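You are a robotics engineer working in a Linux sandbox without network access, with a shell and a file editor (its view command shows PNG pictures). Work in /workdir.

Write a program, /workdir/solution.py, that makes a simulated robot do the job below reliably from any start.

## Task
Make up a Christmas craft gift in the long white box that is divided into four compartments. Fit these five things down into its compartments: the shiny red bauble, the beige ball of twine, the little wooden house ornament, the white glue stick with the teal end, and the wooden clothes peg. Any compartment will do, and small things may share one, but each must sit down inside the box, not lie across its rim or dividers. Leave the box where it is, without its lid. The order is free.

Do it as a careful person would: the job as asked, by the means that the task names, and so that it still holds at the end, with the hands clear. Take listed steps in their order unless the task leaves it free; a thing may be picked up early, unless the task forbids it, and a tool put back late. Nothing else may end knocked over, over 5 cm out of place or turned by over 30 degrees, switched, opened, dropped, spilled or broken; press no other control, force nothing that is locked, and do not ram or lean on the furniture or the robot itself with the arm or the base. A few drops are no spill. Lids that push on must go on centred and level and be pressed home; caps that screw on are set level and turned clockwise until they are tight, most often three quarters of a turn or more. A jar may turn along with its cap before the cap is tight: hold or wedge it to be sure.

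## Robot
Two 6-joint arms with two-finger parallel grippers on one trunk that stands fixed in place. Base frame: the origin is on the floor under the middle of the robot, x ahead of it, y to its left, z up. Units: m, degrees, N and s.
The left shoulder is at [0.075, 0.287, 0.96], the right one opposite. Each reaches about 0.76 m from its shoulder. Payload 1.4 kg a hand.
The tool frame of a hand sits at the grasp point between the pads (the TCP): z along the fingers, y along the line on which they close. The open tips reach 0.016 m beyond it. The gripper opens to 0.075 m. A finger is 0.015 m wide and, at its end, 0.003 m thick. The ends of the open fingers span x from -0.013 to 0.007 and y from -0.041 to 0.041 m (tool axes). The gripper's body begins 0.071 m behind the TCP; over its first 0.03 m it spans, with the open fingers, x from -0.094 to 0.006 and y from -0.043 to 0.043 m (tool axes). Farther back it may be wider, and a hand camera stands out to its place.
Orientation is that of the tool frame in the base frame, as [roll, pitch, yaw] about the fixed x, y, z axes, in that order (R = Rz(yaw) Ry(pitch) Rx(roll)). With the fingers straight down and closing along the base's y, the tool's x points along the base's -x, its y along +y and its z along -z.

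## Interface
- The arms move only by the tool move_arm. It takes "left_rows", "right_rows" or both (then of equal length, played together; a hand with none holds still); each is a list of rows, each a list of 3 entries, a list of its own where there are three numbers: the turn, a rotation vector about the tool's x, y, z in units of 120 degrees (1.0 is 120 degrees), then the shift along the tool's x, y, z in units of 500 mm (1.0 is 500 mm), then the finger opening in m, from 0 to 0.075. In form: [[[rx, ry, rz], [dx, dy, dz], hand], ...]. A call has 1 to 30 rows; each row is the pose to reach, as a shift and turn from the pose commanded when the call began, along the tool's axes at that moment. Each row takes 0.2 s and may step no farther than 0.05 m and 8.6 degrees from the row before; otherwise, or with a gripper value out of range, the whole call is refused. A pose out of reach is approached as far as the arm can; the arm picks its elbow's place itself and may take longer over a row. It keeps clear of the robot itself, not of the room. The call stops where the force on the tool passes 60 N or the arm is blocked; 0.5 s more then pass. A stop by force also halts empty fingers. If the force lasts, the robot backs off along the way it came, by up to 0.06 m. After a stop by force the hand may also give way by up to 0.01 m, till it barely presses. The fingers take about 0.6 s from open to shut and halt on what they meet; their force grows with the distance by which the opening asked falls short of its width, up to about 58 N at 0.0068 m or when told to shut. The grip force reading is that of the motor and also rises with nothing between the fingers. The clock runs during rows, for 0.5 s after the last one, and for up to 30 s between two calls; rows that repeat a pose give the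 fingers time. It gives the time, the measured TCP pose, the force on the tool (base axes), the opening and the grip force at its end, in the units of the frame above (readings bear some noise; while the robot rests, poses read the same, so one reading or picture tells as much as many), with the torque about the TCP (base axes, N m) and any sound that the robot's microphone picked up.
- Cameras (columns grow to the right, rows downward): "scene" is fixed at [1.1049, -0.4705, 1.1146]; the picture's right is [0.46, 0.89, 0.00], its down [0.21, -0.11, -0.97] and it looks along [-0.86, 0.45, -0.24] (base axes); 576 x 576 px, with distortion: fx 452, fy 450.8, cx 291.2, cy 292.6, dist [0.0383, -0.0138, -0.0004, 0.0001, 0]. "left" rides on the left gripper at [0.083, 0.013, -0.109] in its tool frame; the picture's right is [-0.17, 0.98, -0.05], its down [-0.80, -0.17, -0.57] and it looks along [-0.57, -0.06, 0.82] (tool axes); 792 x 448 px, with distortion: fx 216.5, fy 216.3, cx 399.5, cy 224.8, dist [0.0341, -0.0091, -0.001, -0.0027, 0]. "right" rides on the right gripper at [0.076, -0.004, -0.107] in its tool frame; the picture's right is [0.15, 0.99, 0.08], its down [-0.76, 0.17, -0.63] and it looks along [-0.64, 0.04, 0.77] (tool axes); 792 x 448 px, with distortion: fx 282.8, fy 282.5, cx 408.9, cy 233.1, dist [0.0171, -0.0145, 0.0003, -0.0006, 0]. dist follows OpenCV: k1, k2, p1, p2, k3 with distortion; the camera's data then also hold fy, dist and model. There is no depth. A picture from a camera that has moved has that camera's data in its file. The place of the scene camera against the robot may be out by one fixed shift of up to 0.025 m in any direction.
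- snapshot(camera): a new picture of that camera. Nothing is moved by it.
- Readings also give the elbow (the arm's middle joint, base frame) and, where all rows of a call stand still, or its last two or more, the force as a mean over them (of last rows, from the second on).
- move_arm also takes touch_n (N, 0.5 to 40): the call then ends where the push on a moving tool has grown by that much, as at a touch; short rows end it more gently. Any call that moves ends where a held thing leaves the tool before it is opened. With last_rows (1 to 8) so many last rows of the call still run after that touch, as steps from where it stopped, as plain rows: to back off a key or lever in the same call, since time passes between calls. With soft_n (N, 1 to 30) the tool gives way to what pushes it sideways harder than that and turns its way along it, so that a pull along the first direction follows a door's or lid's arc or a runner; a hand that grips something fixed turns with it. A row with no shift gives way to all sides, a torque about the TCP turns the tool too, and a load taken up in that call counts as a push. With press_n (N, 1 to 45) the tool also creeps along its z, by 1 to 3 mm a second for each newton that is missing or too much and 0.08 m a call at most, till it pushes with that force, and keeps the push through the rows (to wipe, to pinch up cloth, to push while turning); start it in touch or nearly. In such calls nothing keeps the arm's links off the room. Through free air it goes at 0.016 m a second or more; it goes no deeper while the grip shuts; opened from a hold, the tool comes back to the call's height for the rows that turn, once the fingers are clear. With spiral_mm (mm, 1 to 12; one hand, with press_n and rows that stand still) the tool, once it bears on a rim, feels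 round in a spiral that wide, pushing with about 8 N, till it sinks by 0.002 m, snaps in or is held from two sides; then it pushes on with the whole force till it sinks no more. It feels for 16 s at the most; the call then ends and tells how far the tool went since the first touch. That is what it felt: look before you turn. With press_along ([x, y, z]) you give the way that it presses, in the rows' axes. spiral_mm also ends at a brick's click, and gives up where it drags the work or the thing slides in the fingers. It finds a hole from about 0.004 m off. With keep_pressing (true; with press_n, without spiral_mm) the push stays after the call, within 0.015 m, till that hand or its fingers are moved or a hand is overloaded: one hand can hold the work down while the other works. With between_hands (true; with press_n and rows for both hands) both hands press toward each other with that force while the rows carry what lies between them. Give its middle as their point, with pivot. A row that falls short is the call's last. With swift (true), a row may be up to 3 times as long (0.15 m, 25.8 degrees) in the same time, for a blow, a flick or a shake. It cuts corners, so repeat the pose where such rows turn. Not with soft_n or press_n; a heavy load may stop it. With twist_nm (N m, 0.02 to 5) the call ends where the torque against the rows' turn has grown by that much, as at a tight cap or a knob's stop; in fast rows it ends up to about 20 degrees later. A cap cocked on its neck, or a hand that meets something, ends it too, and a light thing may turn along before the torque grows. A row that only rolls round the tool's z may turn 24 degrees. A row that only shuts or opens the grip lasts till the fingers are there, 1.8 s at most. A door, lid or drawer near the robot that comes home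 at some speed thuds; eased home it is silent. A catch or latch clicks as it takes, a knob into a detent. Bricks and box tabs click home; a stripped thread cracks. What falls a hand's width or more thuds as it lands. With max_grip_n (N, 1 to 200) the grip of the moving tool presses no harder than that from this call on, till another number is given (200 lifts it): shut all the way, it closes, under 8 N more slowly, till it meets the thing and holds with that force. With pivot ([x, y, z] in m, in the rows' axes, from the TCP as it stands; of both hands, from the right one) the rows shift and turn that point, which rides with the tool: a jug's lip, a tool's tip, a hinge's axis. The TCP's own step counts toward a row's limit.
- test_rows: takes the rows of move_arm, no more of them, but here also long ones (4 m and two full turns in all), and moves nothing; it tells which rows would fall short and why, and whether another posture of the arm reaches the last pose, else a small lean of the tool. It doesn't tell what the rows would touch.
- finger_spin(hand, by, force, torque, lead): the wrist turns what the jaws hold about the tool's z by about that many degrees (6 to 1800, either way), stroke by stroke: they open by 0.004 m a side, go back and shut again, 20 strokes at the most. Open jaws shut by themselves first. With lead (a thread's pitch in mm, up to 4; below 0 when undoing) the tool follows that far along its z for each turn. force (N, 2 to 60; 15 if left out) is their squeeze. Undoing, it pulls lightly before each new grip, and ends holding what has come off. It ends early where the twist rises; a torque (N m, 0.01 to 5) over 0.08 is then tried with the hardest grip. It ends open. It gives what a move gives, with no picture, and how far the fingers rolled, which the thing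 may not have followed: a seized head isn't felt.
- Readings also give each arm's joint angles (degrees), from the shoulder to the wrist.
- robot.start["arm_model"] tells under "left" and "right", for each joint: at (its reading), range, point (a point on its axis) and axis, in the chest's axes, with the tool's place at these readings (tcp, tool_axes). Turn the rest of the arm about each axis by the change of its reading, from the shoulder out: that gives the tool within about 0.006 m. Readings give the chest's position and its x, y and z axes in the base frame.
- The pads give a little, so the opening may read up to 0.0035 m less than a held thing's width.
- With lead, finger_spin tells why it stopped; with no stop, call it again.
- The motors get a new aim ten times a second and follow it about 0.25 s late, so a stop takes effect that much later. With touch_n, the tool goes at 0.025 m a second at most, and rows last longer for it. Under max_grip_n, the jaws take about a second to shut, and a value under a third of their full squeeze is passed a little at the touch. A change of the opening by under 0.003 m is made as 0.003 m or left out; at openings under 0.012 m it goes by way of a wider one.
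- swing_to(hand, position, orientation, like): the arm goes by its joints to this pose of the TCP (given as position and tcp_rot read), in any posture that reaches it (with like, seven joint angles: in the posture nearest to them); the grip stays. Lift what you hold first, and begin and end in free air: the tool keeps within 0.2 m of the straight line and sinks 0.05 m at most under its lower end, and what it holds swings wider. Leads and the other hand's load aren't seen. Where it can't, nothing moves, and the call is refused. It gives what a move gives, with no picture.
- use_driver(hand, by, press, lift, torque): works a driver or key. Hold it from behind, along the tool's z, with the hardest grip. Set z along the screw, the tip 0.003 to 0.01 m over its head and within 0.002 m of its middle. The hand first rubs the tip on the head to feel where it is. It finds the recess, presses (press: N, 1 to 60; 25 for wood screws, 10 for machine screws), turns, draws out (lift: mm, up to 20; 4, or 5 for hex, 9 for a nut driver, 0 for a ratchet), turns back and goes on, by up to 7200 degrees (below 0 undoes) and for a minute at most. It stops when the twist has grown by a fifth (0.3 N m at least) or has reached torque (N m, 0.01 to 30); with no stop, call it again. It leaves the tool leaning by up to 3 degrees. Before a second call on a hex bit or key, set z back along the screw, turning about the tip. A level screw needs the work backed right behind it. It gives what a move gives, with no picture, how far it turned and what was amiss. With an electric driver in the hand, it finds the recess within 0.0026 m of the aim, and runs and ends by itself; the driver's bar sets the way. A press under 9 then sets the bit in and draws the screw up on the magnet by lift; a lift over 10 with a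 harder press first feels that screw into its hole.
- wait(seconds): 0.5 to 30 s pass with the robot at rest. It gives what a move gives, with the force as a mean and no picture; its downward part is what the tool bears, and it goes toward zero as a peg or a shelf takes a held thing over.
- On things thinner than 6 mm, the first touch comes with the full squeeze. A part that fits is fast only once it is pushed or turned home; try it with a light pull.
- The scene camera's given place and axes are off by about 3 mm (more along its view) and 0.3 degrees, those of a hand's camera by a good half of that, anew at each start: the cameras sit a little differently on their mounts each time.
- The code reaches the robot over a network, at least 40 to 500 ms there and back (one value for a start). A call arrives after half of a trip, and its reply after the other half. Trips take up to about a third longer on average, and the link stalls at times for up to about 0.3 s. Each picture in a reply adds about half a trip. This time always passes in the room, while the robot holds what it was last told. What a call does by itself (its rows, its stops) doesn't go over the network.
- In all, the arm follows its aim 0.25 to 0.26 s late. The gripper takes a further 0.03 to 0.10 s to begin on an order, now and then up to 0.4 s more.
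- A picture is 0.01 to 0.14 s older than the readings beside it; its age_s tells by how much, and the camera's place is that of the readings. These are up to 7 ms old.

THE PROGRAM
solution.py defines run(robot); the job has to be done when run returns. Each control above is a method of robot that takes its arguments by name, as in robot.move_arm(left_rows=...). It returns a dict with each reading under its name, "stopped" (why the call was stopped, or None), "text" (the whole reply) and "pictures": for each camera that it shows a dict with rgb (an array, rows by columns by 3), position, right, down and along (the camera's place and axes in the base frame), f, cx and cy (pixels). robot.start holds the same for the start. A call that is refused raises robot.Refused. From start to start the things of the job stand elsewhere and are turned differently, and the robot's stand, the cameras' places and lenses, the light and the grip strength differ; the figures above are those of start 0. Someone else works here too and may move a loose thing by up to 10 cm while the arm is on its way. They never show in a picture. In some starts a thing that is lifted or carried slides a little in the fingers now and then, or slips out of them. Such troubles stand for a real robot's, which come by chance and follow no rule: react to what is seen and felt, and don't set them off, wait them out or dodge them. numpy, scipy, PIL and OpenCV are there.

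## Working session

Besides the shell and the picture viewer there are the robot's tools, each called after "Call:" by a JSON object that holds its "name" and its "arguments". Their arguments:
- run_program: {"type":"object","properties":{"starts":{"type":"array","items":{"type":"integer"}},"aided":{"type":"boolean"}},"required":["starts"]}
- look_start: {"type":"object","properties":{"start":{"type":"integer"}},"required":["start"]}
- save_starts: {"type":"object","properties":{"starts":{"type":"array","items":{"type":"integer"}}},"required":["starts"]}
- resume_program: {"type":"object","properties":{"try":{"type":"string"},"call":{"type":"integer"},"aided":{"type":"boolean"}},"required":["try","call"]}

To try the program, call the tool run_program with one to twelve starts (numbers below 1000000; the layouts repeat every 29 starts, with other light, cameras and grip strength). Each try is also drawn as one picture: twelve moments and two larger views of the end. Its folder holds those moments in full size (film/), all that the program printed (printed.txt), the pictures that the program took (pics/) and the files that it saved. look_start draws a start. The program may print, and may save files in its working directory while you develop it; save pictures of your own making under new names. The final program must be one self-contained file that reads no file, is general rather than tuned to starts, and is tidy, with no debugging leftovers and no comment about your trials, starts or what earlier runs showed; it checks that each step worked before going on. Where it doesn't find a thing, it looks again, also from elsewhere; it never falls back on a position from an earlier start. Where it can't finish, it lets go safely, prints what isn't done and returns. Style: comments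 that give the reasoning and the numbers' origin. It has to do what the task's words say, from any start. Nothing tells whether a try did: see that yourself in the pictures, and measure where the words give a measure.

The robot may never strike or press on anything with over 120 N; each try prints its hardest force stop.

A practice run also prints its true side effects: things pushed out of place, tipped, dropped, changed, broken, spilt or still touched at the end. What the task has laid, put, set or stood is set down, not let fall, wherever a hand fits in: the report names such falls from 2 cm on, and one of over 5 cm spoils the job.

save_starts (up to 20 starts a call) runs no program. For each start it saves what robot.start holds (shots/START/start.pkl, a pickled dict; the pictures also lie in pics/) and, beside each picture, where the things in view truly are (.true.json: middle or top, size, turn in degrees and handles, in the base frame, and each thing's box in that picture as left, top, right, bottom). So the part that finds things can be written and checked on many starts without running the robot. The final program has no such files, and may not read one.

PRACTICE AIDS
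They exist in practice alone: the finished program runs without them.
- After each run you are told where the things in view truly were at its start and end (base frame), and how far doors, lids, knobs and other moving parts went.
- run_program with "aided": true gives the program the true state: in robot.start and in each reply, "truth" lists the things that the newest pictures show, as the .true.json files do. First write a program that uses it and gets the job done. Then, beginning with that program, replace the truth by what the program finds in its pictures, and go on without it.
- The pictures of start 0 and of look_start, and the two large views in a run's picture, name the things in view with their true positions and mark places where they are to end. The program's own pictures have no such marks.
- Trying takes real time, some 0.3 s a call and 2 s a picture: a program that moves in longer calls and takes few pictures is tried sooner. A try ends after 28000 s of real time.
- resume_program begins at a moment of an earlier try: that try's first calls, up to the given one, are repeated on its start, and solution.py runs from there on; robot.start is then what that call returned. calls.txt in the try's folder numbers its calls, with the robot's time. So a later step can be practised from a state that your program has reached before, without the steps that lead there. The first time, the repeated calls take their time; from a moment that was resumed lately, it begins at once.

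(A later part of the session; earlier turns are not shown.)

View /workdir/dev/m1.png

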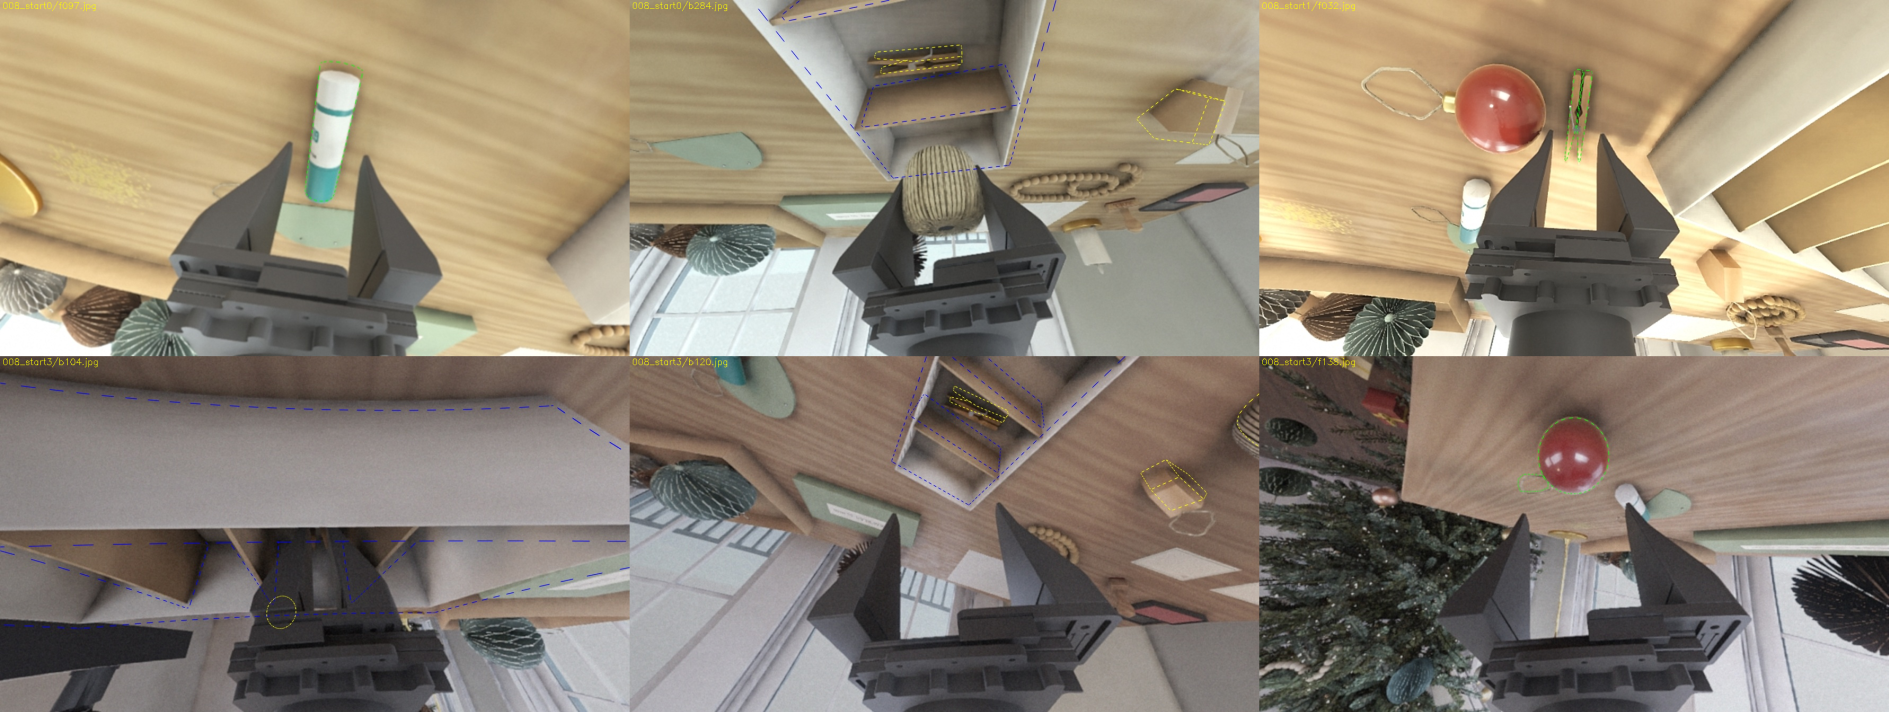

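```bash
cd /workdir && ls && wc -l parts/*.py dev/*.py && cat parts/10_kin.py parts/20_shape.py parts/25_things.py
```

```text
__pycache__
dev
parts
pics
runs
shots
solution.py
start0
   137 parts/10_kin.py
    80 parts/20_shape.py
   159 parts/25_things.py
   240 parts/30_view.py
   169 parts/40_find.py
   171 parts/50_calib.py
   177 parts/60_arm.py
   220 parts/70_plan.py
   216 parts/80_job.py
    10 dev/armerr.py
    49 dev/armerr2.py
    18 dev/armerr3.py
    15 dev/armerr4.py
    13 dev/armerr5.py
    23 dev/armerr6.py
    20 dev/armerr7.py
    24 dev/base0.py
    36 dev/boxfit.py
    14 dev/cams.py
    62 dev/collect.py
    31 dev/dims.py
    30 dev/exp1.py
    22 dev/fing.py
    20 dev/fing2.py
    27 dev/grip.py
    11 dev/house1.py
    30 dev/kin_check.py
    15 dev/lag.py
    37 dev/lib.py
    24 dev/loops.py
    15 dev/mont.py
    13 dev/peg0.py
    17 dev/peg1.py
    19 dev/peg2.py
    16 dev/peg3.py
    19 dev/peg4.py
    13 dev/peg5.py
    14 dev/peg6.py
     3 dev/quiet.py
    13 dev/rect.py
    26 dev/replay.py
    22 dev/shapes0.py
    22 dev/shapes1.py
    28 dev/shapes2.py
    16 dev/t5.py
    18 dev/t6.py
     6 dev/t7.py
    26 dev/t_cal.py
    14 dev/t_find.py
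    22 dev/t_loop.py
    18 dev/t_plan.py
    21 dev/t_plan2.py
    14 dev/tr.py
    60 dev/trace.py
  2555 total
from collections import Counter, namedtuple

import cv2
import numpy as np
from scipy.spatial import ConvexHull
from scipy.spatial.transform import Rotation

# ------------------------------------------------------------------ geometry

MM = 0.001
DEG = np.pi / 180
UP = np.array([0.0, 0.0, 1.0])
RANDOM = np.random.default_rng(0)


def turn(vector):
    """Rotation matrix (or a stack of them) of a rotation vector in radians."""
    return Rotation.from_rotvec(vector).as_matrix()


def turn_vector(matrix):
    return Rotation.from_matrix(matrix).as_rotvec()


def about(axis, angle):
    """Rotation about coordinate axis 0, 1 or 2; the angle may be an array."""
    angle = np.asarray(angle, float)
    i, j = (axis + 1) % 3, (axis + 2) % 3
    matrix = np.zeros(angle.shape + (3, 3))
    matrix[..., axis, axis] = 1
    matrix[..., i, i] = matrix[..., j, j] = np.cos(angle)
    matrix[..., j, i] = np.sin(angle)
    matrix[..., i, j] = -np.sin(angle)
    return matrix


def pose(rotation=np.eye(3), place=(0, 0, 0)):
    """A 4 x 4 pose, or a stack of them."""
    rotation, place = np.asarray(rotation, float), np.asarray(place, float)
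    matrix = np.zeros(np.broadcast_shapes(rotation.shape[:-2], place.shape[:-1]) + (4, 4))
    matrix[..., :3, :3], matrix[..., :3, 3], matrix[..., 3, 3] = rotation, place, 1
    return matrix


def inverse(matrix):
    back = np.swapaxes(matrix[..., :3, :3], -1, -2)
    return pose(back, -(back @ matrix[..., :3, 3:])[..., 0])


def apply(matrix, points):
    """Points (n, 3) moved by a pose, or by each pose of a stack."""
    return points @ np.swapaxes(matrix[..., :3, :3], -1, -2) + matrix[..., None, :3, 3]


def shifted(matrix, shift):
    return pose(matrix[..., :3, :3], matrix[..., :3, 3] + shift)


def twist(six):
    """The pose of a shift (first three numbers) and a rotation vector."""
    return pose(turn(six[..., 3:]), six[..., :3])


def untwist(matrix):
    return np.concatenate([matrix[..., :3, 3], turn_vector(matrix[..., :3, :3])], -1)


def norm(vectors):
    return np.linalg.norm(vectors, axis=-1)


def unit(vectors):
    return vectors / np.maximum(norm(vectors), 1e-9)[..., None]


def wrap(angle):
    return (angle + np.pi) % (2 * np.pi) - np.pi


# ---------------------------------------------------------------- kinematics
# Lengths and ranges are those of robot.start["arm_model"]. The six joints are
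# kept in radians, in the right arm's sense, with the fifth at 0 when straight.

SIDE = {"left": 1, "right": -1}
SHOULDER_OUT, UPPER_ARM, FOREARM, WRIST_LINK = 0.02, 0.2639, 0.2523, 0.0738
ELBOW_STRAIGHT = 13.83 * DEG
WRIST_TO_TCP = np.array([0.044, 0.0, 0.1667])
JOINT_LOW = np.array([-148, -88, 14, -88, -88, -118]) * DEG
JOINT_HIGH = np.array([148, 118, 175, 88, 88, 118]) * DEG


def arm_base(hand):
    return np.array([0.06, 0.3 * SIDE[hand], 0.96])


def read_pose(reply, hand):
    angles = np.array(reply[hand + "_tcp_rot"]) * DEG
    return pose(Rotation.from_euler("xyz", angles).as_matrix(), reply[hand + "_position"])


def forward(hand, joints):
    """Tool pose of joint angles (..., 6)."""
    q = np.moveaxis(np.asarray(joints), -1, 0)
    pitch = q[1] + q[2] + q[3]
    links = ((UPPER_ARM, q[1]), (FOREARM, q[1] + q[2] - ELBOW_STRAIGHT), (WRIST_LINK, pitch))
    out = SHOULDER_OUT + sum(length * np.sin(angle) for length, angle in links)
    up = sum(length * np.cos(angle) for length, angle in links)
    wrist = arm_base(hand) + np.stack([out * np.cos(q[0]), out * np.sin(q[0]), up], -1)
    rotation = about(2, q[0]) @ about(1, pitch) @ about(0, q[4]) @ about(2, q[5])
    return pose(rotation, wrist + rotation @ WRIST_TO_TCP)


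def backward(hand, tool):
    """Elbow-up joint angles of tool poses (..., 4, 4). Beyond reach the elbow
    comes out straight, which joint_room reports as no room."""
    rotation = tool[..., :3, :3]
    wrist = tool[..., :3, 3] - rotation @ WRIST_TO_TCP - arm_base(hand)
    heading = np.arctan2(wrist[..., 1], wrist[..., 0])
    rest = about(2, -heading) @ rotation
    pitch = np.arctan2(rest[..., 0, 2], rest[..., 2, 2]) % (2 * np.pi)
    side = -np.arcsin(np.clip(rest[..., 1, 2], -1, 1))
    roll = np.arctan2(rest[..., 1, 0], rest[..., 1, 1])
    out = norm(wrist[..., :2]) - SHOULDER_OUT - WRIST_LINK * np.sin(pitch)
    up = wrist[..., 2] - WRIST_LINK * np.cos(pitch)
    cosine = (out ** 2 + up ** 2 - UPPER_ARM ** 2 - FOREARM ** 2) / (2 * UPPER_ARM * FOREARM)
    bend = np.arccos(np.clip(cosine, -1, 1))
    shoulder = np.arctan2(out, up) - np.arctan2(FOREARM * np.sin(bend),
                                                UPPER_ARM + FOREARM * np.cos(bend))
    elbow = bend + ELBOW_STRAIGHT
    return np.stack([heading, shoulder, elbow, pitch - shoulder - elbow, side, roll], -1)


def joint_room(joints):
    """The angle by which the most cramped joint is short of its end."""
    return np.minimum(joints - JOINT_LOW, JOINT_HIGH - joints).min(-1)


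# -------------------------------------------------------------------- shapes

class Solid:
    """A convex part: its corners, its faces' planes and points along its edges.

    An edge shows where it is the part's outline. With `creases`, a sharp edge
    also shows between two visible faces.
    """

    def __init__(self, corners, spacing=5 * MM, creases=False, drawn=True):
        hull = ConvexHull(corners)
        self.corners = hull.points[hull.vertices]
        self.planes = np.unique(hull.equations.round(6) + 0.0, axis=0)
        rows = [np.zeros((0, 13))]
        for face, neighbours in enumerate(hull.neighbors if drawn else ()):
            for k, other in enumerate(neighbours):
                one, two = hull.equations[[face, other], :3]
                if other > face and one @ two < 0.9999:
                    a, b = hull.points[np.delete(hull.simplices[face], k)]
                    count = max(1, round(norm(b - a) / spacing))
                    step = (b - a) / count
                    sharp = creases and one @ two < np.cos(35 * DEG)
                    rows += [np.r_[a + (i + 0.5) * step, step, one, two, sharp]
                             for i in range(count)]
        self.edges = np.vstack(rows)

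    def distance(self, points):
        """Signed distance to the nearest face's plane; never more than the true one."""
        return (points @ self.planes[:, :3].T + self.planes[:, 3]).max(-1)

    def hides(self, points, eye):
        """Which points lie behind this part, seen from `eye`."""
        start = points @ self.planes[:, :3].T + self.planes[:, 3] + 0.2 * MM
        rate = (eye - points) @ self.planes[:, :3].T
        crossing = -start / np.where(rate == 0, 1e-12, rate)
        enter = np.where(rate < 0, crossing, 0).max(-1)
        leave = np.where(rate >= 0, crossing, 1).min(-1)
        return np.maximum(enter, 0) < leave


class Shape:
    """A thing as a union of convex parts, in its own frame."""

    def __init__(self, *parts):
        self.parts = parts
        self.corners = np.vstack([part.corners for part in parts])
        self.edges = np.vstack([part.edges for part in parts])
        self.owner = np.concatenate([[k] * len(part.edges) for k, part in enumerate(parts)])

    def distance(self, points):
        return np.min([part.distance(points) for part in self.parts], 0)

    def hides(self, points, eye):
        return np.any([part.hides(points, eye) for part in self.parts], 0)

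    def outline(self, eyes):
        """The edge points seen from each of `eyes`: eye's index, edge point's index."""
        points, one, two = self.edges[:, :3], self.edges[:, 6:9], self.edges[:, 9:12]
        first = eyes @ one.T > (points * one).sum(-1)
        second = eyes @ two.T > (points * two).sum(-1)
        which, edge = np.nonzero((first != second) | (first & (self.edges[:, 12] > 0)))
        for k, part in enumerate(self.parts):
            hidden = self.owner[edge] != k
            hidden[hidden] = part.hides(points[edge[hidden]], eyes[which[hidden]])
            which, edge = which[~hidden], edge[~hidden]
        return which, edge


def block(x, y, z, **options):
    """A cuboid from its ranges in mm."""
    return Solid(np.array([(a, b, c) for a in x for b in y for c in z]) * MM, **options)


def turned(profile, sides=24, axis=2, **options):
    """A body of revolution from (radius, height) pairs in mm."""
    angles = np.arange(sides) * 2 * np.pi / sides
    corners = [(r * np.cos(a), r * np.sin(a), h) for r, h in profile for a in angles]
    return Solid(np.roll(corners, axis + 1, 1) * MM, **options)


def prism(outline, span, axis=2, **options):
    """A flat part: an outline in mm, drawn out along an axis."""
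    corners = [np.insert(np.array(corner, float), axis, end) for corner in outline for end in span]
    return Solid(np.array(corners) * MM, **options)


def ring(a, b, count):
    angles = np.arange(count) * 2 * np.pi / count
    return np.c_[a * np.cos(angles), b * np.sin(angles)]


class Thing:
    """What is known of a thing beforehand (mm, degrees). It is gripped at its frame's origin.

    body, trim: convex parts; the body is gripped and searched for, the trim sticks out of it.
    bulk, loop: balls (x, y, z, radius) that fill the room which body and trim need.
    rests:      the ways it can lie, as (axis, angle, headings worth telling apart).
    colours:    for each colour, points that show it.
    outline:    the score that its outline gets in a good picture.
    flats:      the directions across which the pads can hold it; none if any will do.
    bite:       how far the fingertips should reach past its origin, at the least.
    slide:      how far from its origin the grip may be, along x and (pads across y) up z.
    sway:       by how much it may be turned about its x, y and z when it is set down.
    """

    def __init__(self, name, body, bulk, rests, colours, outline, sway,
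                 trim=(), loop=(), flats=(), bite=8, slide=(0, 0, 0)):
        self.name, self.outline = name, outline
        self.body, self.shape = Shape(*body), Shape(*body, *trim)
        self.trim = Shape(*trim) if trim else None
        self.loop = np.reshape(loop, (-1, 4)) * MM
        self.balls = np.vstack([np.array(bulk) * MM, self.loop])
        self.colours = {colour: np.array(points) * MM for colour, points in colours.items()}
        self.flats = np.reshape([flats, np.negative(flats)], (-1, 3))
        self.bite, self.slide, self.sway = bite * MM, np.array(slide) * MM, np.array(sway) * DEG
        self.rests = []
        for axis, angle, headings in rests:
            rest = pose(about(axis, angle * DEG))
            rest[2, 3] = -apply(rest, self.body.corners)[:, 2].min()
            self.rests.append(pose(about(2, np.arange(headings) * 2 * np.pi / headings)) @ rest)


# All sizes were measured off calibrated pictures of the things.
GABLE = np.array([(19.5, -28), (28.8, 1.4), (-1, 30.7), (-19.6, 6), (-19.5, -28)])
HOUSE_LOOP = np.array([(0, 30), (9, 37), (13.5, 44), (12, 52), (7, 60), (0, 65)])
BAUBLE_LOOP = np.array([(34, 0), (40, 8), (47, 14.5), (57, 13.5), (66, 8), (74, 0)])
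PEG_HALF = np.array([(-36, 6.6), (-36, 5.2), (-5, 0.6), (36, 0.6), (36, 5.5)])
CORE = np.vstack([np.eye(3), -np.eye(3)])

BAUBLE = Thing(
    "red bauble",
    body=[turned(27.4 * ring(1, 1, 48)[np.arange(-11, 12, 2)], spacing=9 * MM)],
    trim=[turned([(5.7, 26), (5.7, 32)], sides=10, axis=0, spacing=2 * MM),
          prism([*BAUBLE_LOOP, *BAUBLE_LOOP * (1, -1)], (-0.1, 0.1), spacing=3 * MM)],
    bulk=[(0, 0, 0, 27.5)],
    loop=[(28, 0, 0, 6.5)] + [(x, s * y, 0, 1.5) for x, y in BAUBLE_LOOP[1:] for s in (1, -1)],
    rests=[(1, 0, 1)], colours={"red": 18 * CORE}, outline=0.45, sway=(70, 45, 45))
TWINE = Thing(
    "ball of twine",
    body=[turned([(25, -29.5), (30, -24.5), (31.9, -14.5), (32.5, 0), (31.9, 15.5),
                  (28.8, 25.5), (19, 29)], sides=20),
          turned([(5.8, 29.3), (5.8, 29.4)], sides=12)],
    # Taken 4 mm slimmer all round: it only just fits, and its round foot guides it in.
    bulk=[(x, y, z, 15) for x, y in ring(12, 12, 8) for z in (-14.5, 14.5)],
    rests=[(1, 0, 1), (1, 90, 24)], colours={"wound": 18 * CORE}, outline=0.42,
    sway=(15, 15, 15), flats=[(x, y, 0) for x, y in ring(1, 1, 120)[:60]])
HOUSE = Thing(
    "wooden house",
    body=[prism(GABLE, (-11.5, 11.5), axis=1, creases=True),
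          prism(ring(6, 9.5, 12) + (0.3, -13), (-12.2, -12), axis=1)],
    trim=[prism([*HOUSE_LOOP, *HOUSE_LOOP * (-1, 1)], (-2.1, -1.9), axis=0, spacing=3 * MM)],
    bulk=([(x, y, z, 5) for x, z in 0.87 * GABLE for y in (-7, 7)]
          + [(x, 0, z, 12) for x, z in ((-8, -16), (9, -16), (-8, 3), (15, 0), (0, 14))]),
    loop=[(-2, s * y, z, 1.5) for y, z in HOUSE_LOOP[1:] for s in (1, -1)],
    rests=[(0, 0, 36), (0, 90, 36), (0, -90, 36), (1, -90, 36), (1, 72.5, 36)],
    colours={"wood": CORE * (12, 5, 8) + (2, 0, 7)}, outline=0.36,
    sway=(8, 10, 8), flats=[(0, 1, 0), (1, 0, 0)], slide=(10, 0, 15))
GLUE = Thing(
    "glue stick",
    body=[turned([(12.4, -47.5), (12.4, 47.5)], sides=16, axis=0)],
    bulk=[(x, 0, 0, 12.5) for x in np.linspace(-38, 38, 7)],
    rests=[(1, 0, 60)],
    colours={"teal": [(x, 0, 0) for x in (22, 28, 34, 40)],
             "white": [(x, 0, 0) for x in (-20, -14, -8, -2)]}, outline=0.45,
    sway=(60, 20, 20), flats=[(0, y, z) for y, z in ring(1, 1, 120)[:60]], slide=(15, 0, 0))
PEG = Thing(
    "clothes peg",
    body=[prism(PEG_HALF * (1, side), (-4, 4)) for side in (1, -1)],
    bulk=[(x, 0, 1, 6) for x in np.linspace(-33, 33, 9)],
    rests=[(0, 0, 72), (0, 90, 72)],
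    colours={"wood": [(x, y, 2) for x in (-12, 20, 28) for y in (-3.5, 3.5)],
             "spring": [(-2, 0, 4)], "slit": [(x, 0, 4) for x in (-20, -14, 10, 12)]},
    outline=0.18, sway=(45, 25, 25), flats=[(0, 1, 0), (0, 0, 1)], bite=2, slide=(12, 0, 0))
THINGS = PEG, GLUE, BAUBLE, TWINE, HOUSE  # the lowest first: they are least in the fingers' way

# The box's frame: the origin under its middle, on the table, x along its length.
BOX_X, BOX_Y, BOX_TOP, WALL, FLOOR = 135, 64.7, 65.5, 1.6, 1.3
DIVIDER_PITCH, DIVIDER_TOP, DIVIDER = 67, 57, 2.2
BOX = Shape(
    *[block((-BOX_X, BOX_X), (s * BOX_Y, s * (BOX_Y - WALL)), (0, BOX_TOP), spacing=8 * MM)
      for s in (1, -1)],
    *[block((s * BOX_X, s * (BOX_X - WALL)), (-BOX_Y, BOX_Y), (0, BOX_TOP), spacing=8 * MM)
      for s in (1, -1)],
    *[block((x - DIVIDER / 2, x + DIVIDER / 2), (WALL - BOX_Y, BOX_Y - WALL),
            (FLOOR, DIVIDER_TOP), spacing=8 * MM) for x in (-DIVIDER_PITCH, 0, DIVIDER_PITCH)],
    block((-BOX_X, BOX_X), (-BOX_Y, BOX_Y), (0, FLOOR), drawn=False))

WIDEST = 75 * MM
# A finger is a wedge. Its sections in mm: (tool z, back x, front x, thickness).
FINGER = [(16, -8, 6.2, 1.6), (-12, -30, 6.7, 5.5), (-40, -52, 5.7, 17.8), (-54, -96, 5.7, 23)]


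def finger_section(section, gap, side):
    z, back, front, thickness = section
    return np.array([(x, side * (gap / MM / 2 + 0.5 + y), z)
                     for x in (back, front) for y in (0, thickness)]) * MM


def gripper_shape(gap):
    """The gripper as its own camera sees it; only the fingers' lower parts have edges."""
    parts = [block((-90, 6), (-gap / MM / 2 - 25, gap / MM / 2 + 25), (-75, -61), drawn=False),
             block((-90, 0), (-50, 50), (-140, -70), drawn=False)]
    for side in (1, -1):
        sections = [finger_section(s, gap, side) for s in FINGER + [(-66, -96, 5.7, 23)]]
        for k, (low, high) in enumerate(zip(sections, sections[1:])):
            part = Solid(np.vstack([low, high]), 2 * MM, drawn=k < 2)
            edges = part.edges
            part.edges = edges[((edges[:, 5] != 0) | (edges[:, 2] > 0)) & (edges[:, 0] > -40 * MM)]
            parts.append(part)
    return Shape(*parts)


def gripper_balls():
    """The shut gripper's balls, and by how much of the gap each moves along y."""
    rows = []
    levels, *sizes = np.array(FINGER[::-1]).T
    for z in np.linspace(15, -54, 12):
        back, front, thick = (np.interp(z, levels, size) for size in sizes)
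        spots = [(back, 1), (front, 1)] + [(x, thick) for x in np.linspace(back, front, 4)]
        rows += [(x, side * y, z, 1, side / 2) for x, y in spots for side in (1, -1)]
    rows += [(x, side * 12, -68, 16, side / 2) for x in (-82, -44, -6) for side in (1, -1)]
    rows += [(x, y, -86, 24, 0) for x in (-76, -12) for y in (-25, 25)]  # the body
    rows += [(-44, 0, z, 42, 0) for z in (-115, -145, -175)]  # motor and wrist
    rows += [(90, 0, -124, 17, 0), (55, 0, -124, 15, 0), (20, 0, -120, 15, 0)]  # the camera
    rows = np.array(rows, np.float32)
    return rows[:, :4] * MM, rows[:, 4:] * np.float32([0, 1, 0, 0])


GRIPPER, GRIPPER_PARTING = gripper_balls()


def balls_at(where, balls):
    balls = np.float32(np.broadcast_to(balls, where.shape[:-2] + balls.shape[-2:]))
    return np.concatenate([apply(np.float32(where), balls[..., :3]), balls[..., 3:]], -1)


def gripper_at(tool, gap):
    gap = np.float32(np.minimum(gap, WIDEST))
    return balls_at(tool, GRIPPER + gap[..., None, None] * GRIPPER_PARTING)
```

```bash
cd /workdir && cat parts/30_view.py parts/40_find.py
```

```text
# ------------------------------------------------------------------ pictures

FAINT_EDGE = 1.5  # Lab units a pixel; the wood's grain stays mostly under this


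def ramp(value, zero, one):
    return np.clip((value - zero) / (one - zero), 0, 1)


def sample(image, pixels):
    """Bilinear values of an image at pixels (n, m, 2)."""
    return cv2.remap(image, pixels.astype(np.float32), None, cv2.INTER_LINEAR)


def dots(image):
    """By how much each pixel tops a whole ring round it; edges and lines do not."""
    away = np.hypot(*np.mgrid[-8:9, -8:9]).round()
    return image - np.min([cv2.dilate(image, np.uint8(away == radius)) for radius in (4, 8)], 0)


class View:
    """A picture from a hand, with its lens, its camera's pose and its colour gradients."""

    def __init__(self, picture, hand=None, joints=None, gap=None):
        self.hand, self.joints, self.gap = hand, joints, gap
        self.rgb = np.ascontiguousarray(picture["rgb"], np.uint8)
        self.size = np.array(self.rgb.shape[1::-1])
        self.focal = np.array([picture["f"], picture.get("fy", picture["f"])])
        self.centre = np.array([picture["cx"], picture["cy"]])
        self.lens = np.asarray(picture.get("dist", np.zeros(5)))
        axes = np.array([picture["right"], picture["down"], picture["along"]]).T
        self.pose = pose(turn(turn_vector(axes)), picture["position"])
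        self.usable = np.zeros(self.rgb.shape[:2], np.uint8)
        self.usable[3:-3, 3:-3] = 1
        self.lab = cv2.cvtColor(self.rgb.astype(np.float32) / 255, cv2.COLOR_RGB2Lab)
        # Shadows and wood grain mostly change lightness, so hue counts for more.
        colour = cv2.GaussianBlur(self.lab, (0, 0), 0.7) * np.float32([1, 1.5, 1.5])
        self.dx = cv2.Scharr(colour, -1, 1, 0) / 32
        self.dy = cv2.Scharr(colour, -1, 0, 1) / 32
        self.fields, self.colours = {}, {}

    def pixels(self, points):
        """Pixels of points in the camera's own frame."""
        depth = np.maximum(points[..., 2], 5 * MM)
        x, y = points[..., 0] / depth, points[..., 1] / depth
        k1, k2, p1, p2, k3 = self.lens
        # The lens polynomial only holds out to the picture's corners.
        r2 = np.minimum(x * x + y * y, norm(0.55 * self.size / self.focal) ** 2)
        inside = r2 / (x * x + y * y + 1e-12)
        gain = 1 + r2 * (k1 + r2 * (k2 + r2 * k3)) + 2 * inside * (p1 * y + p2 * x)
        return np.stack([x * gain + p2 * r2, y * gain + p1 * r2], -1) * self.focal + self.centre

    def project(self, points):
        return self.pixels(apply(inverse(self.pose), points))

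    def index(self, pixels):
        """Flat index of the nearest pixel; what lies outside lands on the border."""
        column = np.clip(pixels[..., 0] + 0.5, 0, self.size[0] - 1).astype(np.int32)
        row = np.clip(pixels[..., 1] + 0.5, 0, self.size[1] - 1).astype(np.int32)
        return row * np.int32(self.size[0]) + column

    def shows(self, pixels):
        return self.usable.ravel()[self.index(pixels)] > 0

    def unhidden(self, points, others):
        """Which points (camera's frame) lie behind none of the (shape, pose) pairs."""
        shown = points[:, 2] > 20 * MM
        for shape, where in others:
            local = inverse(where) @ self.pose
            shown[shown] = ~shape.hides(apply(local, points[shown]), local[:3, 3])
        return shown

    def has_in_sight(self, points, others=()):
        return self.shows(self.pixels(points)) & self.unhidden(points, others)

    def blank(self, shape, where, border=4):
        """Leave out the pixels that a shape covers."""
        for part in shape.parts:
            corners = self.project(apply(where, part.corners)).round().astype(np.int32)
            hull = cv2.convexHull(corners)
            cv2.fillConvexPoly(self.usable, hull, 0)
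            cv2.polylines(self.usable, [hull], True, 0, 2 * border)
        self.fields = {}

    def field(self, blur):
        """Edge directions as complex numbers of twice their angle, at most 1 long.

        Clutter of all directions averages to nothing in this form, and taking off
        the wide mean cancels the wood's grain, so only true outlines score.
        """
        if blur not in self.fields:
            slope = self.dx + 1j * self.dy
            power = (self.dx ** 2 + self.dy ** 2).sum(-1)
            field = (slope ** 2).sum(-1) / (power + FAINT_EDGE ** 2) * self.usable
            field = field.astype(np.complex64)[..., None].view(np.float32)
            field = cv2.GaussianBlur(field, (0, 0), blur) - cv2.GaussianBlur(field, (0, 0), 6 + blur)
            self.fields[blur] = (field * self.usable[..., None]).view(np.complex64).ravel()
        return self.fields[blur]

    def colour(self, name):
        """How much each pixel looks like a colour or texture (0 to 1). Hues are taken
        against the table's, the commonest warm one, which undoes the camera's cast."""
        if not self.colours:
            logs = np.log(cv2.GaussianBlur(self.rgb.astype(np.float32), (0, 0), 0.8) + 4)
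            red, blue = logs[..., 0] - logs[..., 1], logs[..., 2] - logs[..., 1]
            light = logs.mean(-1)
            table = self.usable > 0
            table &= light > np.percentile(light[table], 25)
            table &= red - blue > np.median((red - blue)[table])
            red, blue = red - np.median(red[table]), blue - np.median(blue[table])
            detail = cv2.GaussianBlur(np.abs(light - cv2.GaussianBlur(light, (0, 0), 2)), (0, 0), 2)
            spot = cv2.getStructuringElement(cv2.MORPH_ELLIPSE, (19, 19))
            self.colours = {
                "warmth": self.rgb @ np.float32([1, 0, -0.5]),
                "red": ramp(red, 0.2, 0.4) * ramp(blue, -0.05, 0.1),
                "teal": ramp(-red, 0.3, 0.5) * ramp(blue, 0.15, 0.3),
                "white": ramp(blue - red, 0.15, 0.35) * ramp(-red, 0.55, 0.4),
                "wood": ramp(np.abs(red), 0.3, 0.18) * ramp(np.abs(blue), 0.36, 0.22),
                "wound": ramp(np.abs(red + 0.05), 0.35, 0.25) * ramp(detail, 0.002, 0.008),
                "spring": ramp(dots(blue - red + 0.3 * light), 0.03, 0.15),
                "slit": ramp(cv2.morphologyEx(light, cv2.MORPH_BLACKHAT, spot), 0.04, 0.2)}
        return self.colours[name].ravel()

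    def outline(self, shape, poses):
        """A shape's visible edge points at each pose: the pose's index, the point in
        the camera's frame, its pixel, and its piece of edge in pixels."""
        local = inverse(self.pose) @ poses
        which, edge = shape.outline(inverse(local)[:, :3, 3])
        rotation = local[which, :3, :3]
        points = np.einsum("nij,nj->ni", rotation, shape.edges[edge, :3]) + local[which, :3, 3]
        steps = np.einsum("nij,nj->ni", rotation, shape.edges[edge, 3:6])
        pixels = self.pixels(points)
        return which, points, pixels, (self.pixels(points + 0.1 * steps) - pixels) * 10

    def slid(self, points, shifts):
        """Pixel index of points (camera's frame) under each small shift (outer frame)."""
        pixels = self.pixels(points)
        rates = np.stack([self.pixels(points + MM * axis) - pixels
                          for axis in self.pose[:3, :3]], 1).astype(np.float32)
        moved = (shifts / MM).astype(np.float32) @ rates
        return self.index(moved + pixels[:, None].astype(np.float32))

    def tint(self, colour, inside, poses, shifts, others=()):
        """How many of a thing's points have this colour, and how many are in sight
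        (as poses x shifts)."""
        points = apply(inverse(self.pose) @ poses, inside).reshape(-1, 3)
        index = self.slid(points, shifts)
        shown = self.usable.ravel()[index] * self.unhidden(points, others)[:, None]
        size = len(poses), len(inside), len(shifts)
        return np.array([(self.colour(colour)[index] * shown).reshape(size).sum(1),
                         shown.reshape(size).sum(1)])

    def match(self, shape, poses, shifts=np.zeros((1, 3)), blur=0.6, others=()):
        """How well the outline lies on edges for each pose and small shift, and how
        much of it is in sight (both 0 to 1, as poses x shifts)."""
        which, points, pixels, steps = self.outline(shape, poses)
        length = norm(steps)
        weight = length / np.bincount(which, length, len(poses))[which]
        weight *= self.unhidden(points, others)
        wanted = (unit(steps) @ [-1j, -1]) ** 2 * weight
        index = self.slid(points, shifts)
        first = np.searchsorted(which, np.arange(len(poses)))
        scores = (self.field(blur)[index] * wanted.astype(np.complex64)[:, None]).real
        seen = self.usable.ravel()[index] * weight.astype(np.float32)[:, None]
        return np.add.reduceat(scores, first), np.add.reduceat(seen, first)

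    def edge_offsets(self, pixels, steps, width):
        """How far across each piece of outline the picture's edge lies, looking about
        `width` pixels to either side: normals, offsets and their trust (0 to 1)."""
        along = unit(steps)
        across = along[:, ::-1] * [1, -1]
        offsets = np.arange(-np.ceil(3 * width + 1), np.ceil(3 * width + 1) + 0.1, 0.5)
        slope = 0
        for slide in (-1.5, 0, 1.5):
            line = (pixels + slide * along)[:, None] + offsets[:, None] * across[:, None]
            slope = slope + (sample(self.dx, line) * across[:, :1, None]
                             + sample(self.dy, line) * across[:, 1:, None]) / 3
        slope = norm(slope)
        before, here, after = slope[:, :-2], slope[:, 1:-1], slope[:, 2:]
        peak = (here > before) & (here >= after) & self.shows(line[:, 1:-1])
        place = offsets[1:-1] + peak * 0.25 * (after - before) / (2 * here - before - after + 1e-9)
        # Strong edges outvote faint ones, near ones far ones.
        strength = here ** 2 / (here ** 2 + (2 * FAINT_EDGE) ** 2)
        votes = peak * strength * np.exp(-0.5 * (place / width) ** 2)
        best = votes.argmax(1)[:, None]
        vote = np.take_along_axis(votes, best, 1)[:, 0]
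        return across, np.take_along_axis(place, best, 1)[:, 0], vote / (votes.sum(1) + 0.15)

    def pull(self, shape, where, width, others=()):
        """Normal equations for the twist (in the thing's frame) that lays its outline
        on the picture's edges."""
        _, points, pixels, steps = self.outline(shape, where[None])
        keep = self.has_in_sight(points, others)
        if not keep.any():
            return np.zeros((6, 6)), np.zeros(6)
        points, pixels, steps = points[keep], pixels[keep], steps[keep]
        across, offset, trust = self.edge_offsets(pixels, steps, width)
        local = inverse(self.pose) @ where
        rate = np.stack([((self.pixels(points + 0.1 * MM * axis) - pixels) * across).sum(-1)
                         for axis in local[:3, :3].T], -1) / (0.1 * MM)
        rate = np.hstack([rate, np.cross(apply(inverse(local), points), rate)])
        # Neighbouring points err together: count 15 px of edge as one measurement.
        weight = trust * norm(steps) / 15 / (0.5 * width) ** 2
        return rate.T @ (rate * weight[:, None]), rate.T @ (offset * weight)


def fit(views, shape, where, spread, widths=(3, 2, 1.5, 1, 1, 1), expected=None, others=()):
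    """Refine a shape's pose on the edges of some views.

    `spread` is the covariance of its twist from `expected`, in its own frame.
    Returns the pose and the information matrix that the pictures gave.
    """
    expected = where if expected is None else expected
    firmness = np.linalg.inv(spread)
    for width in widths:
        pulls = [view.pull(shape, where, width, others) for view in views]
        known, push = sum(p[0] for p in pulls), sum(p[1] for p in pulls)
        home = untwist(inverse(where) @ expected)
        where = where @ twist(np.linalg.solve(known + firmness, push + firmness @ home))
    return where, known


def carried(matrix):
    """The 6 x 6 matrix that takes a twist in a pose's own frame to the outer frame."""
    rotation, place = matrix[:3, :3], matrix[:3, 3]
    return np.block([[rotation, np.cross(place, rotation.T).T], [np.zeros((3, 3)), rotation]])


def covariance(shift, angle, frame=np.eye(4)):
    """Covariance of a twist with these spreads (mm, degrees) along a frame's axes."""
    root = carried(frame) * np.r_[np.ones(3) * shift * MM, np.ones(3) * angle * DEG]
    return root @ root.T


def grid(*axes):
    return np.stack(np.meshgrid(*axes, indexing="ij"), -1).reshape(-1, len(axes))




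# ------------------------------------------------------------ finding things

def resting_spread(where, height=0.3, lean=0.1):
    """Covariance for a thing that may slide and turn on a level top."""
    return covariance(np.array([6, 6, height]), np.array([lean, lean, 8]),
                      pose(where[:3, :3].T))


def facing(view, poses):
    """Poses of the peg, whose two faces are alike, rolled so that +z is toward the camera."""
    behind = (inverse(poses) @ view.pose)[:, 2, 3] < 0
    return poses @ pose(about(0, np.pi * behind))


def peg_face():
    """Points on the peg's face and their pattern: two light legs on a duller ground, with
    the dark fork, spring, notch and slit between them."""
    x, y, z = grid(np.arange(-31, 32, 2), np.arange(-6, 7) * 1.4, [4]).T
    slit = np.interp(x, [-36, -6, -2, 2, 7, 11, 15], [5.2, 1, 2.5, 0.7, 0.7, 2.5, 0.7])
    wood = ramp(np.interp(x, [-36, 36], [6.6, 5.5]) - abs(y), -1.2, 1.2)
    return np.c_[x, y, z] * MM, wood - 2 * (ramp(slit - y, -1.2, 1.2) - ramp(-slit - y, -1.2, 1.2))


def match_peg(view, poses, shifts, others):
    """Like View.match, but by the face's pattern: wood on wood has too faint an outline."""
    points, pattern = peg_face()
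    poses = facing(view, poses)
    points = apply(inverse(view.pose) @ poses, points).reshape(-1, 3)
    index = view.slid(points, shifts).reshape(len(poses), len(pattern), -1)
    shown = view.usable.ravel()[index] * view.unhidden(points, others).reshape(len(poses), -1, 1)
    count = np.float32(shown.sum(1, keepdims=True) + 1e-3)
    a, b = (shown * (values - (values * shown).sum(1, keepdims=True) / count)
            for values in (view.colour("warmth")[index], np.float32(pattern[:, None])))
    correlation = (a * b).sum(1) / np.sqrt((a * a).sum(1) * (b * b).sum(1) + 1)
    # Less than half of the face, or a face seen edge on, tells nothing.
    square = unit((inverse(poses) @ view.pose)[:, :3, 3])[:, 2:]
    seen = ramp(shown.mean(1), 0.4, 0.8) * ramp(square, 0.15, 0.5)
    return np.maximum(correlation - 0.25, 0) / 0.5 * seen, seen  # grain gives 0.25, a peg 0.75


def colour_agreement(views, thing, poses, shifts, others=()):
    """0 to 1, by that colour of the thing which the views bear out least."""
    shares = []
    for colour, inside in thing.colours.items():
        right, shown = sum(view.tint(colour, inside, facing(view, poses) if thing is PEG else poses,
                                     shifts, others) for view in views)
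        shares.append((right + 0.1) / (shown + 0.2))
    return ramp(np.min(shares, 0), 0.05, 0.7)


def likeness(views, thing, where, others=()):
    """How well the views bear out a thing at a pose (about 1 for a good sight). Both
    form and colours have to agree. Each view may be out by 2 mm, which is how well
    the cameras' places are known."""
    shifts = grid(*[np.arange(-2, 3) * MM] * 2, [0])
    total = seen = 0.0
    for view in views:
        if thing is PEG:
            form, share = match_peg(view, where[None], shifts, others)
        else:
            form, share = view.match(thing.body, where[None], shifts, 0.8, others)
            form /= thing.outline
        near = ramp(norm((where - view.pose)[:3, 3]), 0.65, 0.45)  # farther off it is a smudge
        total += near * (form * colour_agreement([view], thing, where[None], shifts, others)).max()
        seen += near * share.mean()
    # A mere glimpse must not count for as much as a full sight.
    return total / (max(seen, 0.3 * len(views), 0.5) + 0.1 * len(views))


def refined(views, thing, where, others):
    """The pose, near a rough one, at which a resting thing fits the views best."""
    if thing is not PEG:
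        return fit(views, thing.body, where, resting_spread(where, 1.5), (2, 1.5, 1, 1),
                   others=others)[0]
    for step in 1.5, 0.5:
        poses = pose(about(2, np.arange(-3, 4) * 2 * step * DEG) @ where[:3, :3], where[:3, 3])
        shifts = grid(*[np.arange(-3, 4) * step * MM] * 2, [0])
        score = sum(match_peg(view, poses, shifts, others)[0]
                    / norm((where - view.pose)[:3, 3]) ** 2 for view in views)
        k, j = np.unravel_index(score.argmax(), score.shape)
        where = shifted(poses[k], shifts[j])
    return where


def search(views, thing, low, high, height, rests, others=(), tries=8):
    """Look for a thing lying at a height, between two corners on the table.
    Returns (likeness, pose) of the best places, best first."""
    step, cell = 3 * MM, 14
    offsets = (np.arange(cell) - (cell - 1) / 2) * step
    shifts = grid(offsets, offsets, [0])
    count = np.ceil((np.array(high) - low) / (cell * step)).astype(int)
    middles = grid(*[(a + b) / 2 + (np.arange(n) - (n - 1) / 2) * cell * step
                     for a, b, n in zip(low, high, count)], [height])
    peaks = []
    for middle in middles:
        poses = shifted(rests, middle)
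        near = [view for view in views if view.has_in_sight(
            apply(inverse(view.pose), poses[0, :3, 3] + shifts[::13]), others).any()]
        agreement = colour_agreement(near, thing, poses, shifts) if near else np.zeros(1)
        if agreement.max() < 0.3:
            continue
        edges, seen = np.sum([view.match(thing.body, poses, shifts, 1.3) for view in near], 0)
        score = agreement * edges / (seen + 0.25 * len(views))
        for _ in range(2):
            k, j = np.unravel_index(score.argmax(), score.shape)
            peaks.append((score[k, j], shifted(poses[k], shifts[j])))
            # The runner-up has to differ: an outline may fit both ways round.
            alike = np.einsum("nij,ij->n", poses[:, :3, :3], poses[k, :3, :3]) > 2
            score[np.ix_(alike, norm(shifts - shifts[j]) < 15 * MM)] = -1
    peaks.sort(key=lambda peak: -peak[0])
    peaks = [(likeness(views, thing, where, others), where) for _, where in peaks[:4 * tries]]
    peaks.sort(key=lambda peak: -peak[0])
    found = [refined(views, thing, where, others) for _, where in peaks[:tries]]
    found = [(likeness(views, thing, where, others), where) for where in found]
    return sorted(found, key=lambda peak: -peak[0])


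def with_loop(views, where, others):
    """The bauble's pose, turned so that its cap and loop lie where the views show them."""
    heading, dip, roll = DEG * grid(np.arange(0, 360, 5), (-70, -50, -30, -10, 5, 20), (0, 60, 120)).T
    poses = pose(about(2, heading) @ about(1, dip) @ about(0, roll), where[:3, 3])
    shifts = grid(*[np.arange(-1, 2) * 1.5 * MM] * 2, [0])
    others = [*others, (BAUBLE.body, where)]
    return poses[sum(view.match(BAUBLE.trim, poses, shifts, 2, others)[0].max(1)
                     for view in views).argmax()]


def in_hand(view, thing, grasp):
    """A held thing's pose in the tool's frame, in which the view has to be given. Between
    the pads it can slide along x and z and turn about y."""
    angles = np.arange(-30, 31, 5) * DEG
    shifts = grid(np.arange(-12, 13, 1.5) * MM, np.arange(-1, 2) * 1.5 * MM, np.arange(-12, 13, 1.5) * MM)
    poses = pose(about(1, angles) @ grasp[:3, :3], grasp[:3, 3])
    edges, seen = view.match(thing.body, poses, shifts, 1.5)
    # Of equal fits, the one nearest to the last known grasp counts.
    score = edges / (seen + 0.1) * (1 - 0.3 * abs(angles)[:, None] - 10 * norm(shifts))
    k, j = np.unravel_index(score.argmax(), score.shape)
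    start = shifted(poses[k], shifts[j])
    spread = covariance(np.array([4, 1, 4]), np.array([2, 6, 2]), pose(grasp[:3, :3].T))
    fits = [fit([view], thing.body, first, spread, expected=grasp)[0] for first in (grasp, start)]
    edges, seen = view.match(thing.body, np.array(fits), blur=0.8)
    score = np.ravel(edges / (seen + 0.1)) / thing.outline
    return fits[score.argmax()] if score.max() > 0.4 else grasp


# The outline of the true box scores 0.45 to 0.6 of what is in sight, false ones under 0.35.
BOX_CLEAR, BOX_FAINT = 0.45, 0.36
BoxFit = namedtuple("BoxFit", "score clarity seen known")


def likeliest(view, poses, shifts, count):
    """Those few of the poses, each at its best shift, at which the box fits roughly."""
    scores = np.vstack([view.match(BOX, poses[k:k + 50], shifts, 3)[0]
                        for k in range(0, len(poses), 50)])
    best = np.argsort(-scores.max(1))[:count]
    return shifted(poses[best], shifts[scores[best].argmax(1)])


def fit_box(view, starts, spread, expected, others):
    """The best fit of the box from some starting poses; `seen` is in the camera's frame."""
    fits = []
    for start in starts:
        where, known = fit([view], BOX, start, spread, (6, 4, 4, 3, 3, 2, 2, 1.5, 1, 1, 1),
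                           expected, others)
        score, share = np.ravel(view.match(BOX, where[None], others=others))
        fits.append(BoxFit(score, score / (share + 0.01), inverse(view.pose) @ where, known))
    return max(fits, key=lambda found: found.score)
```

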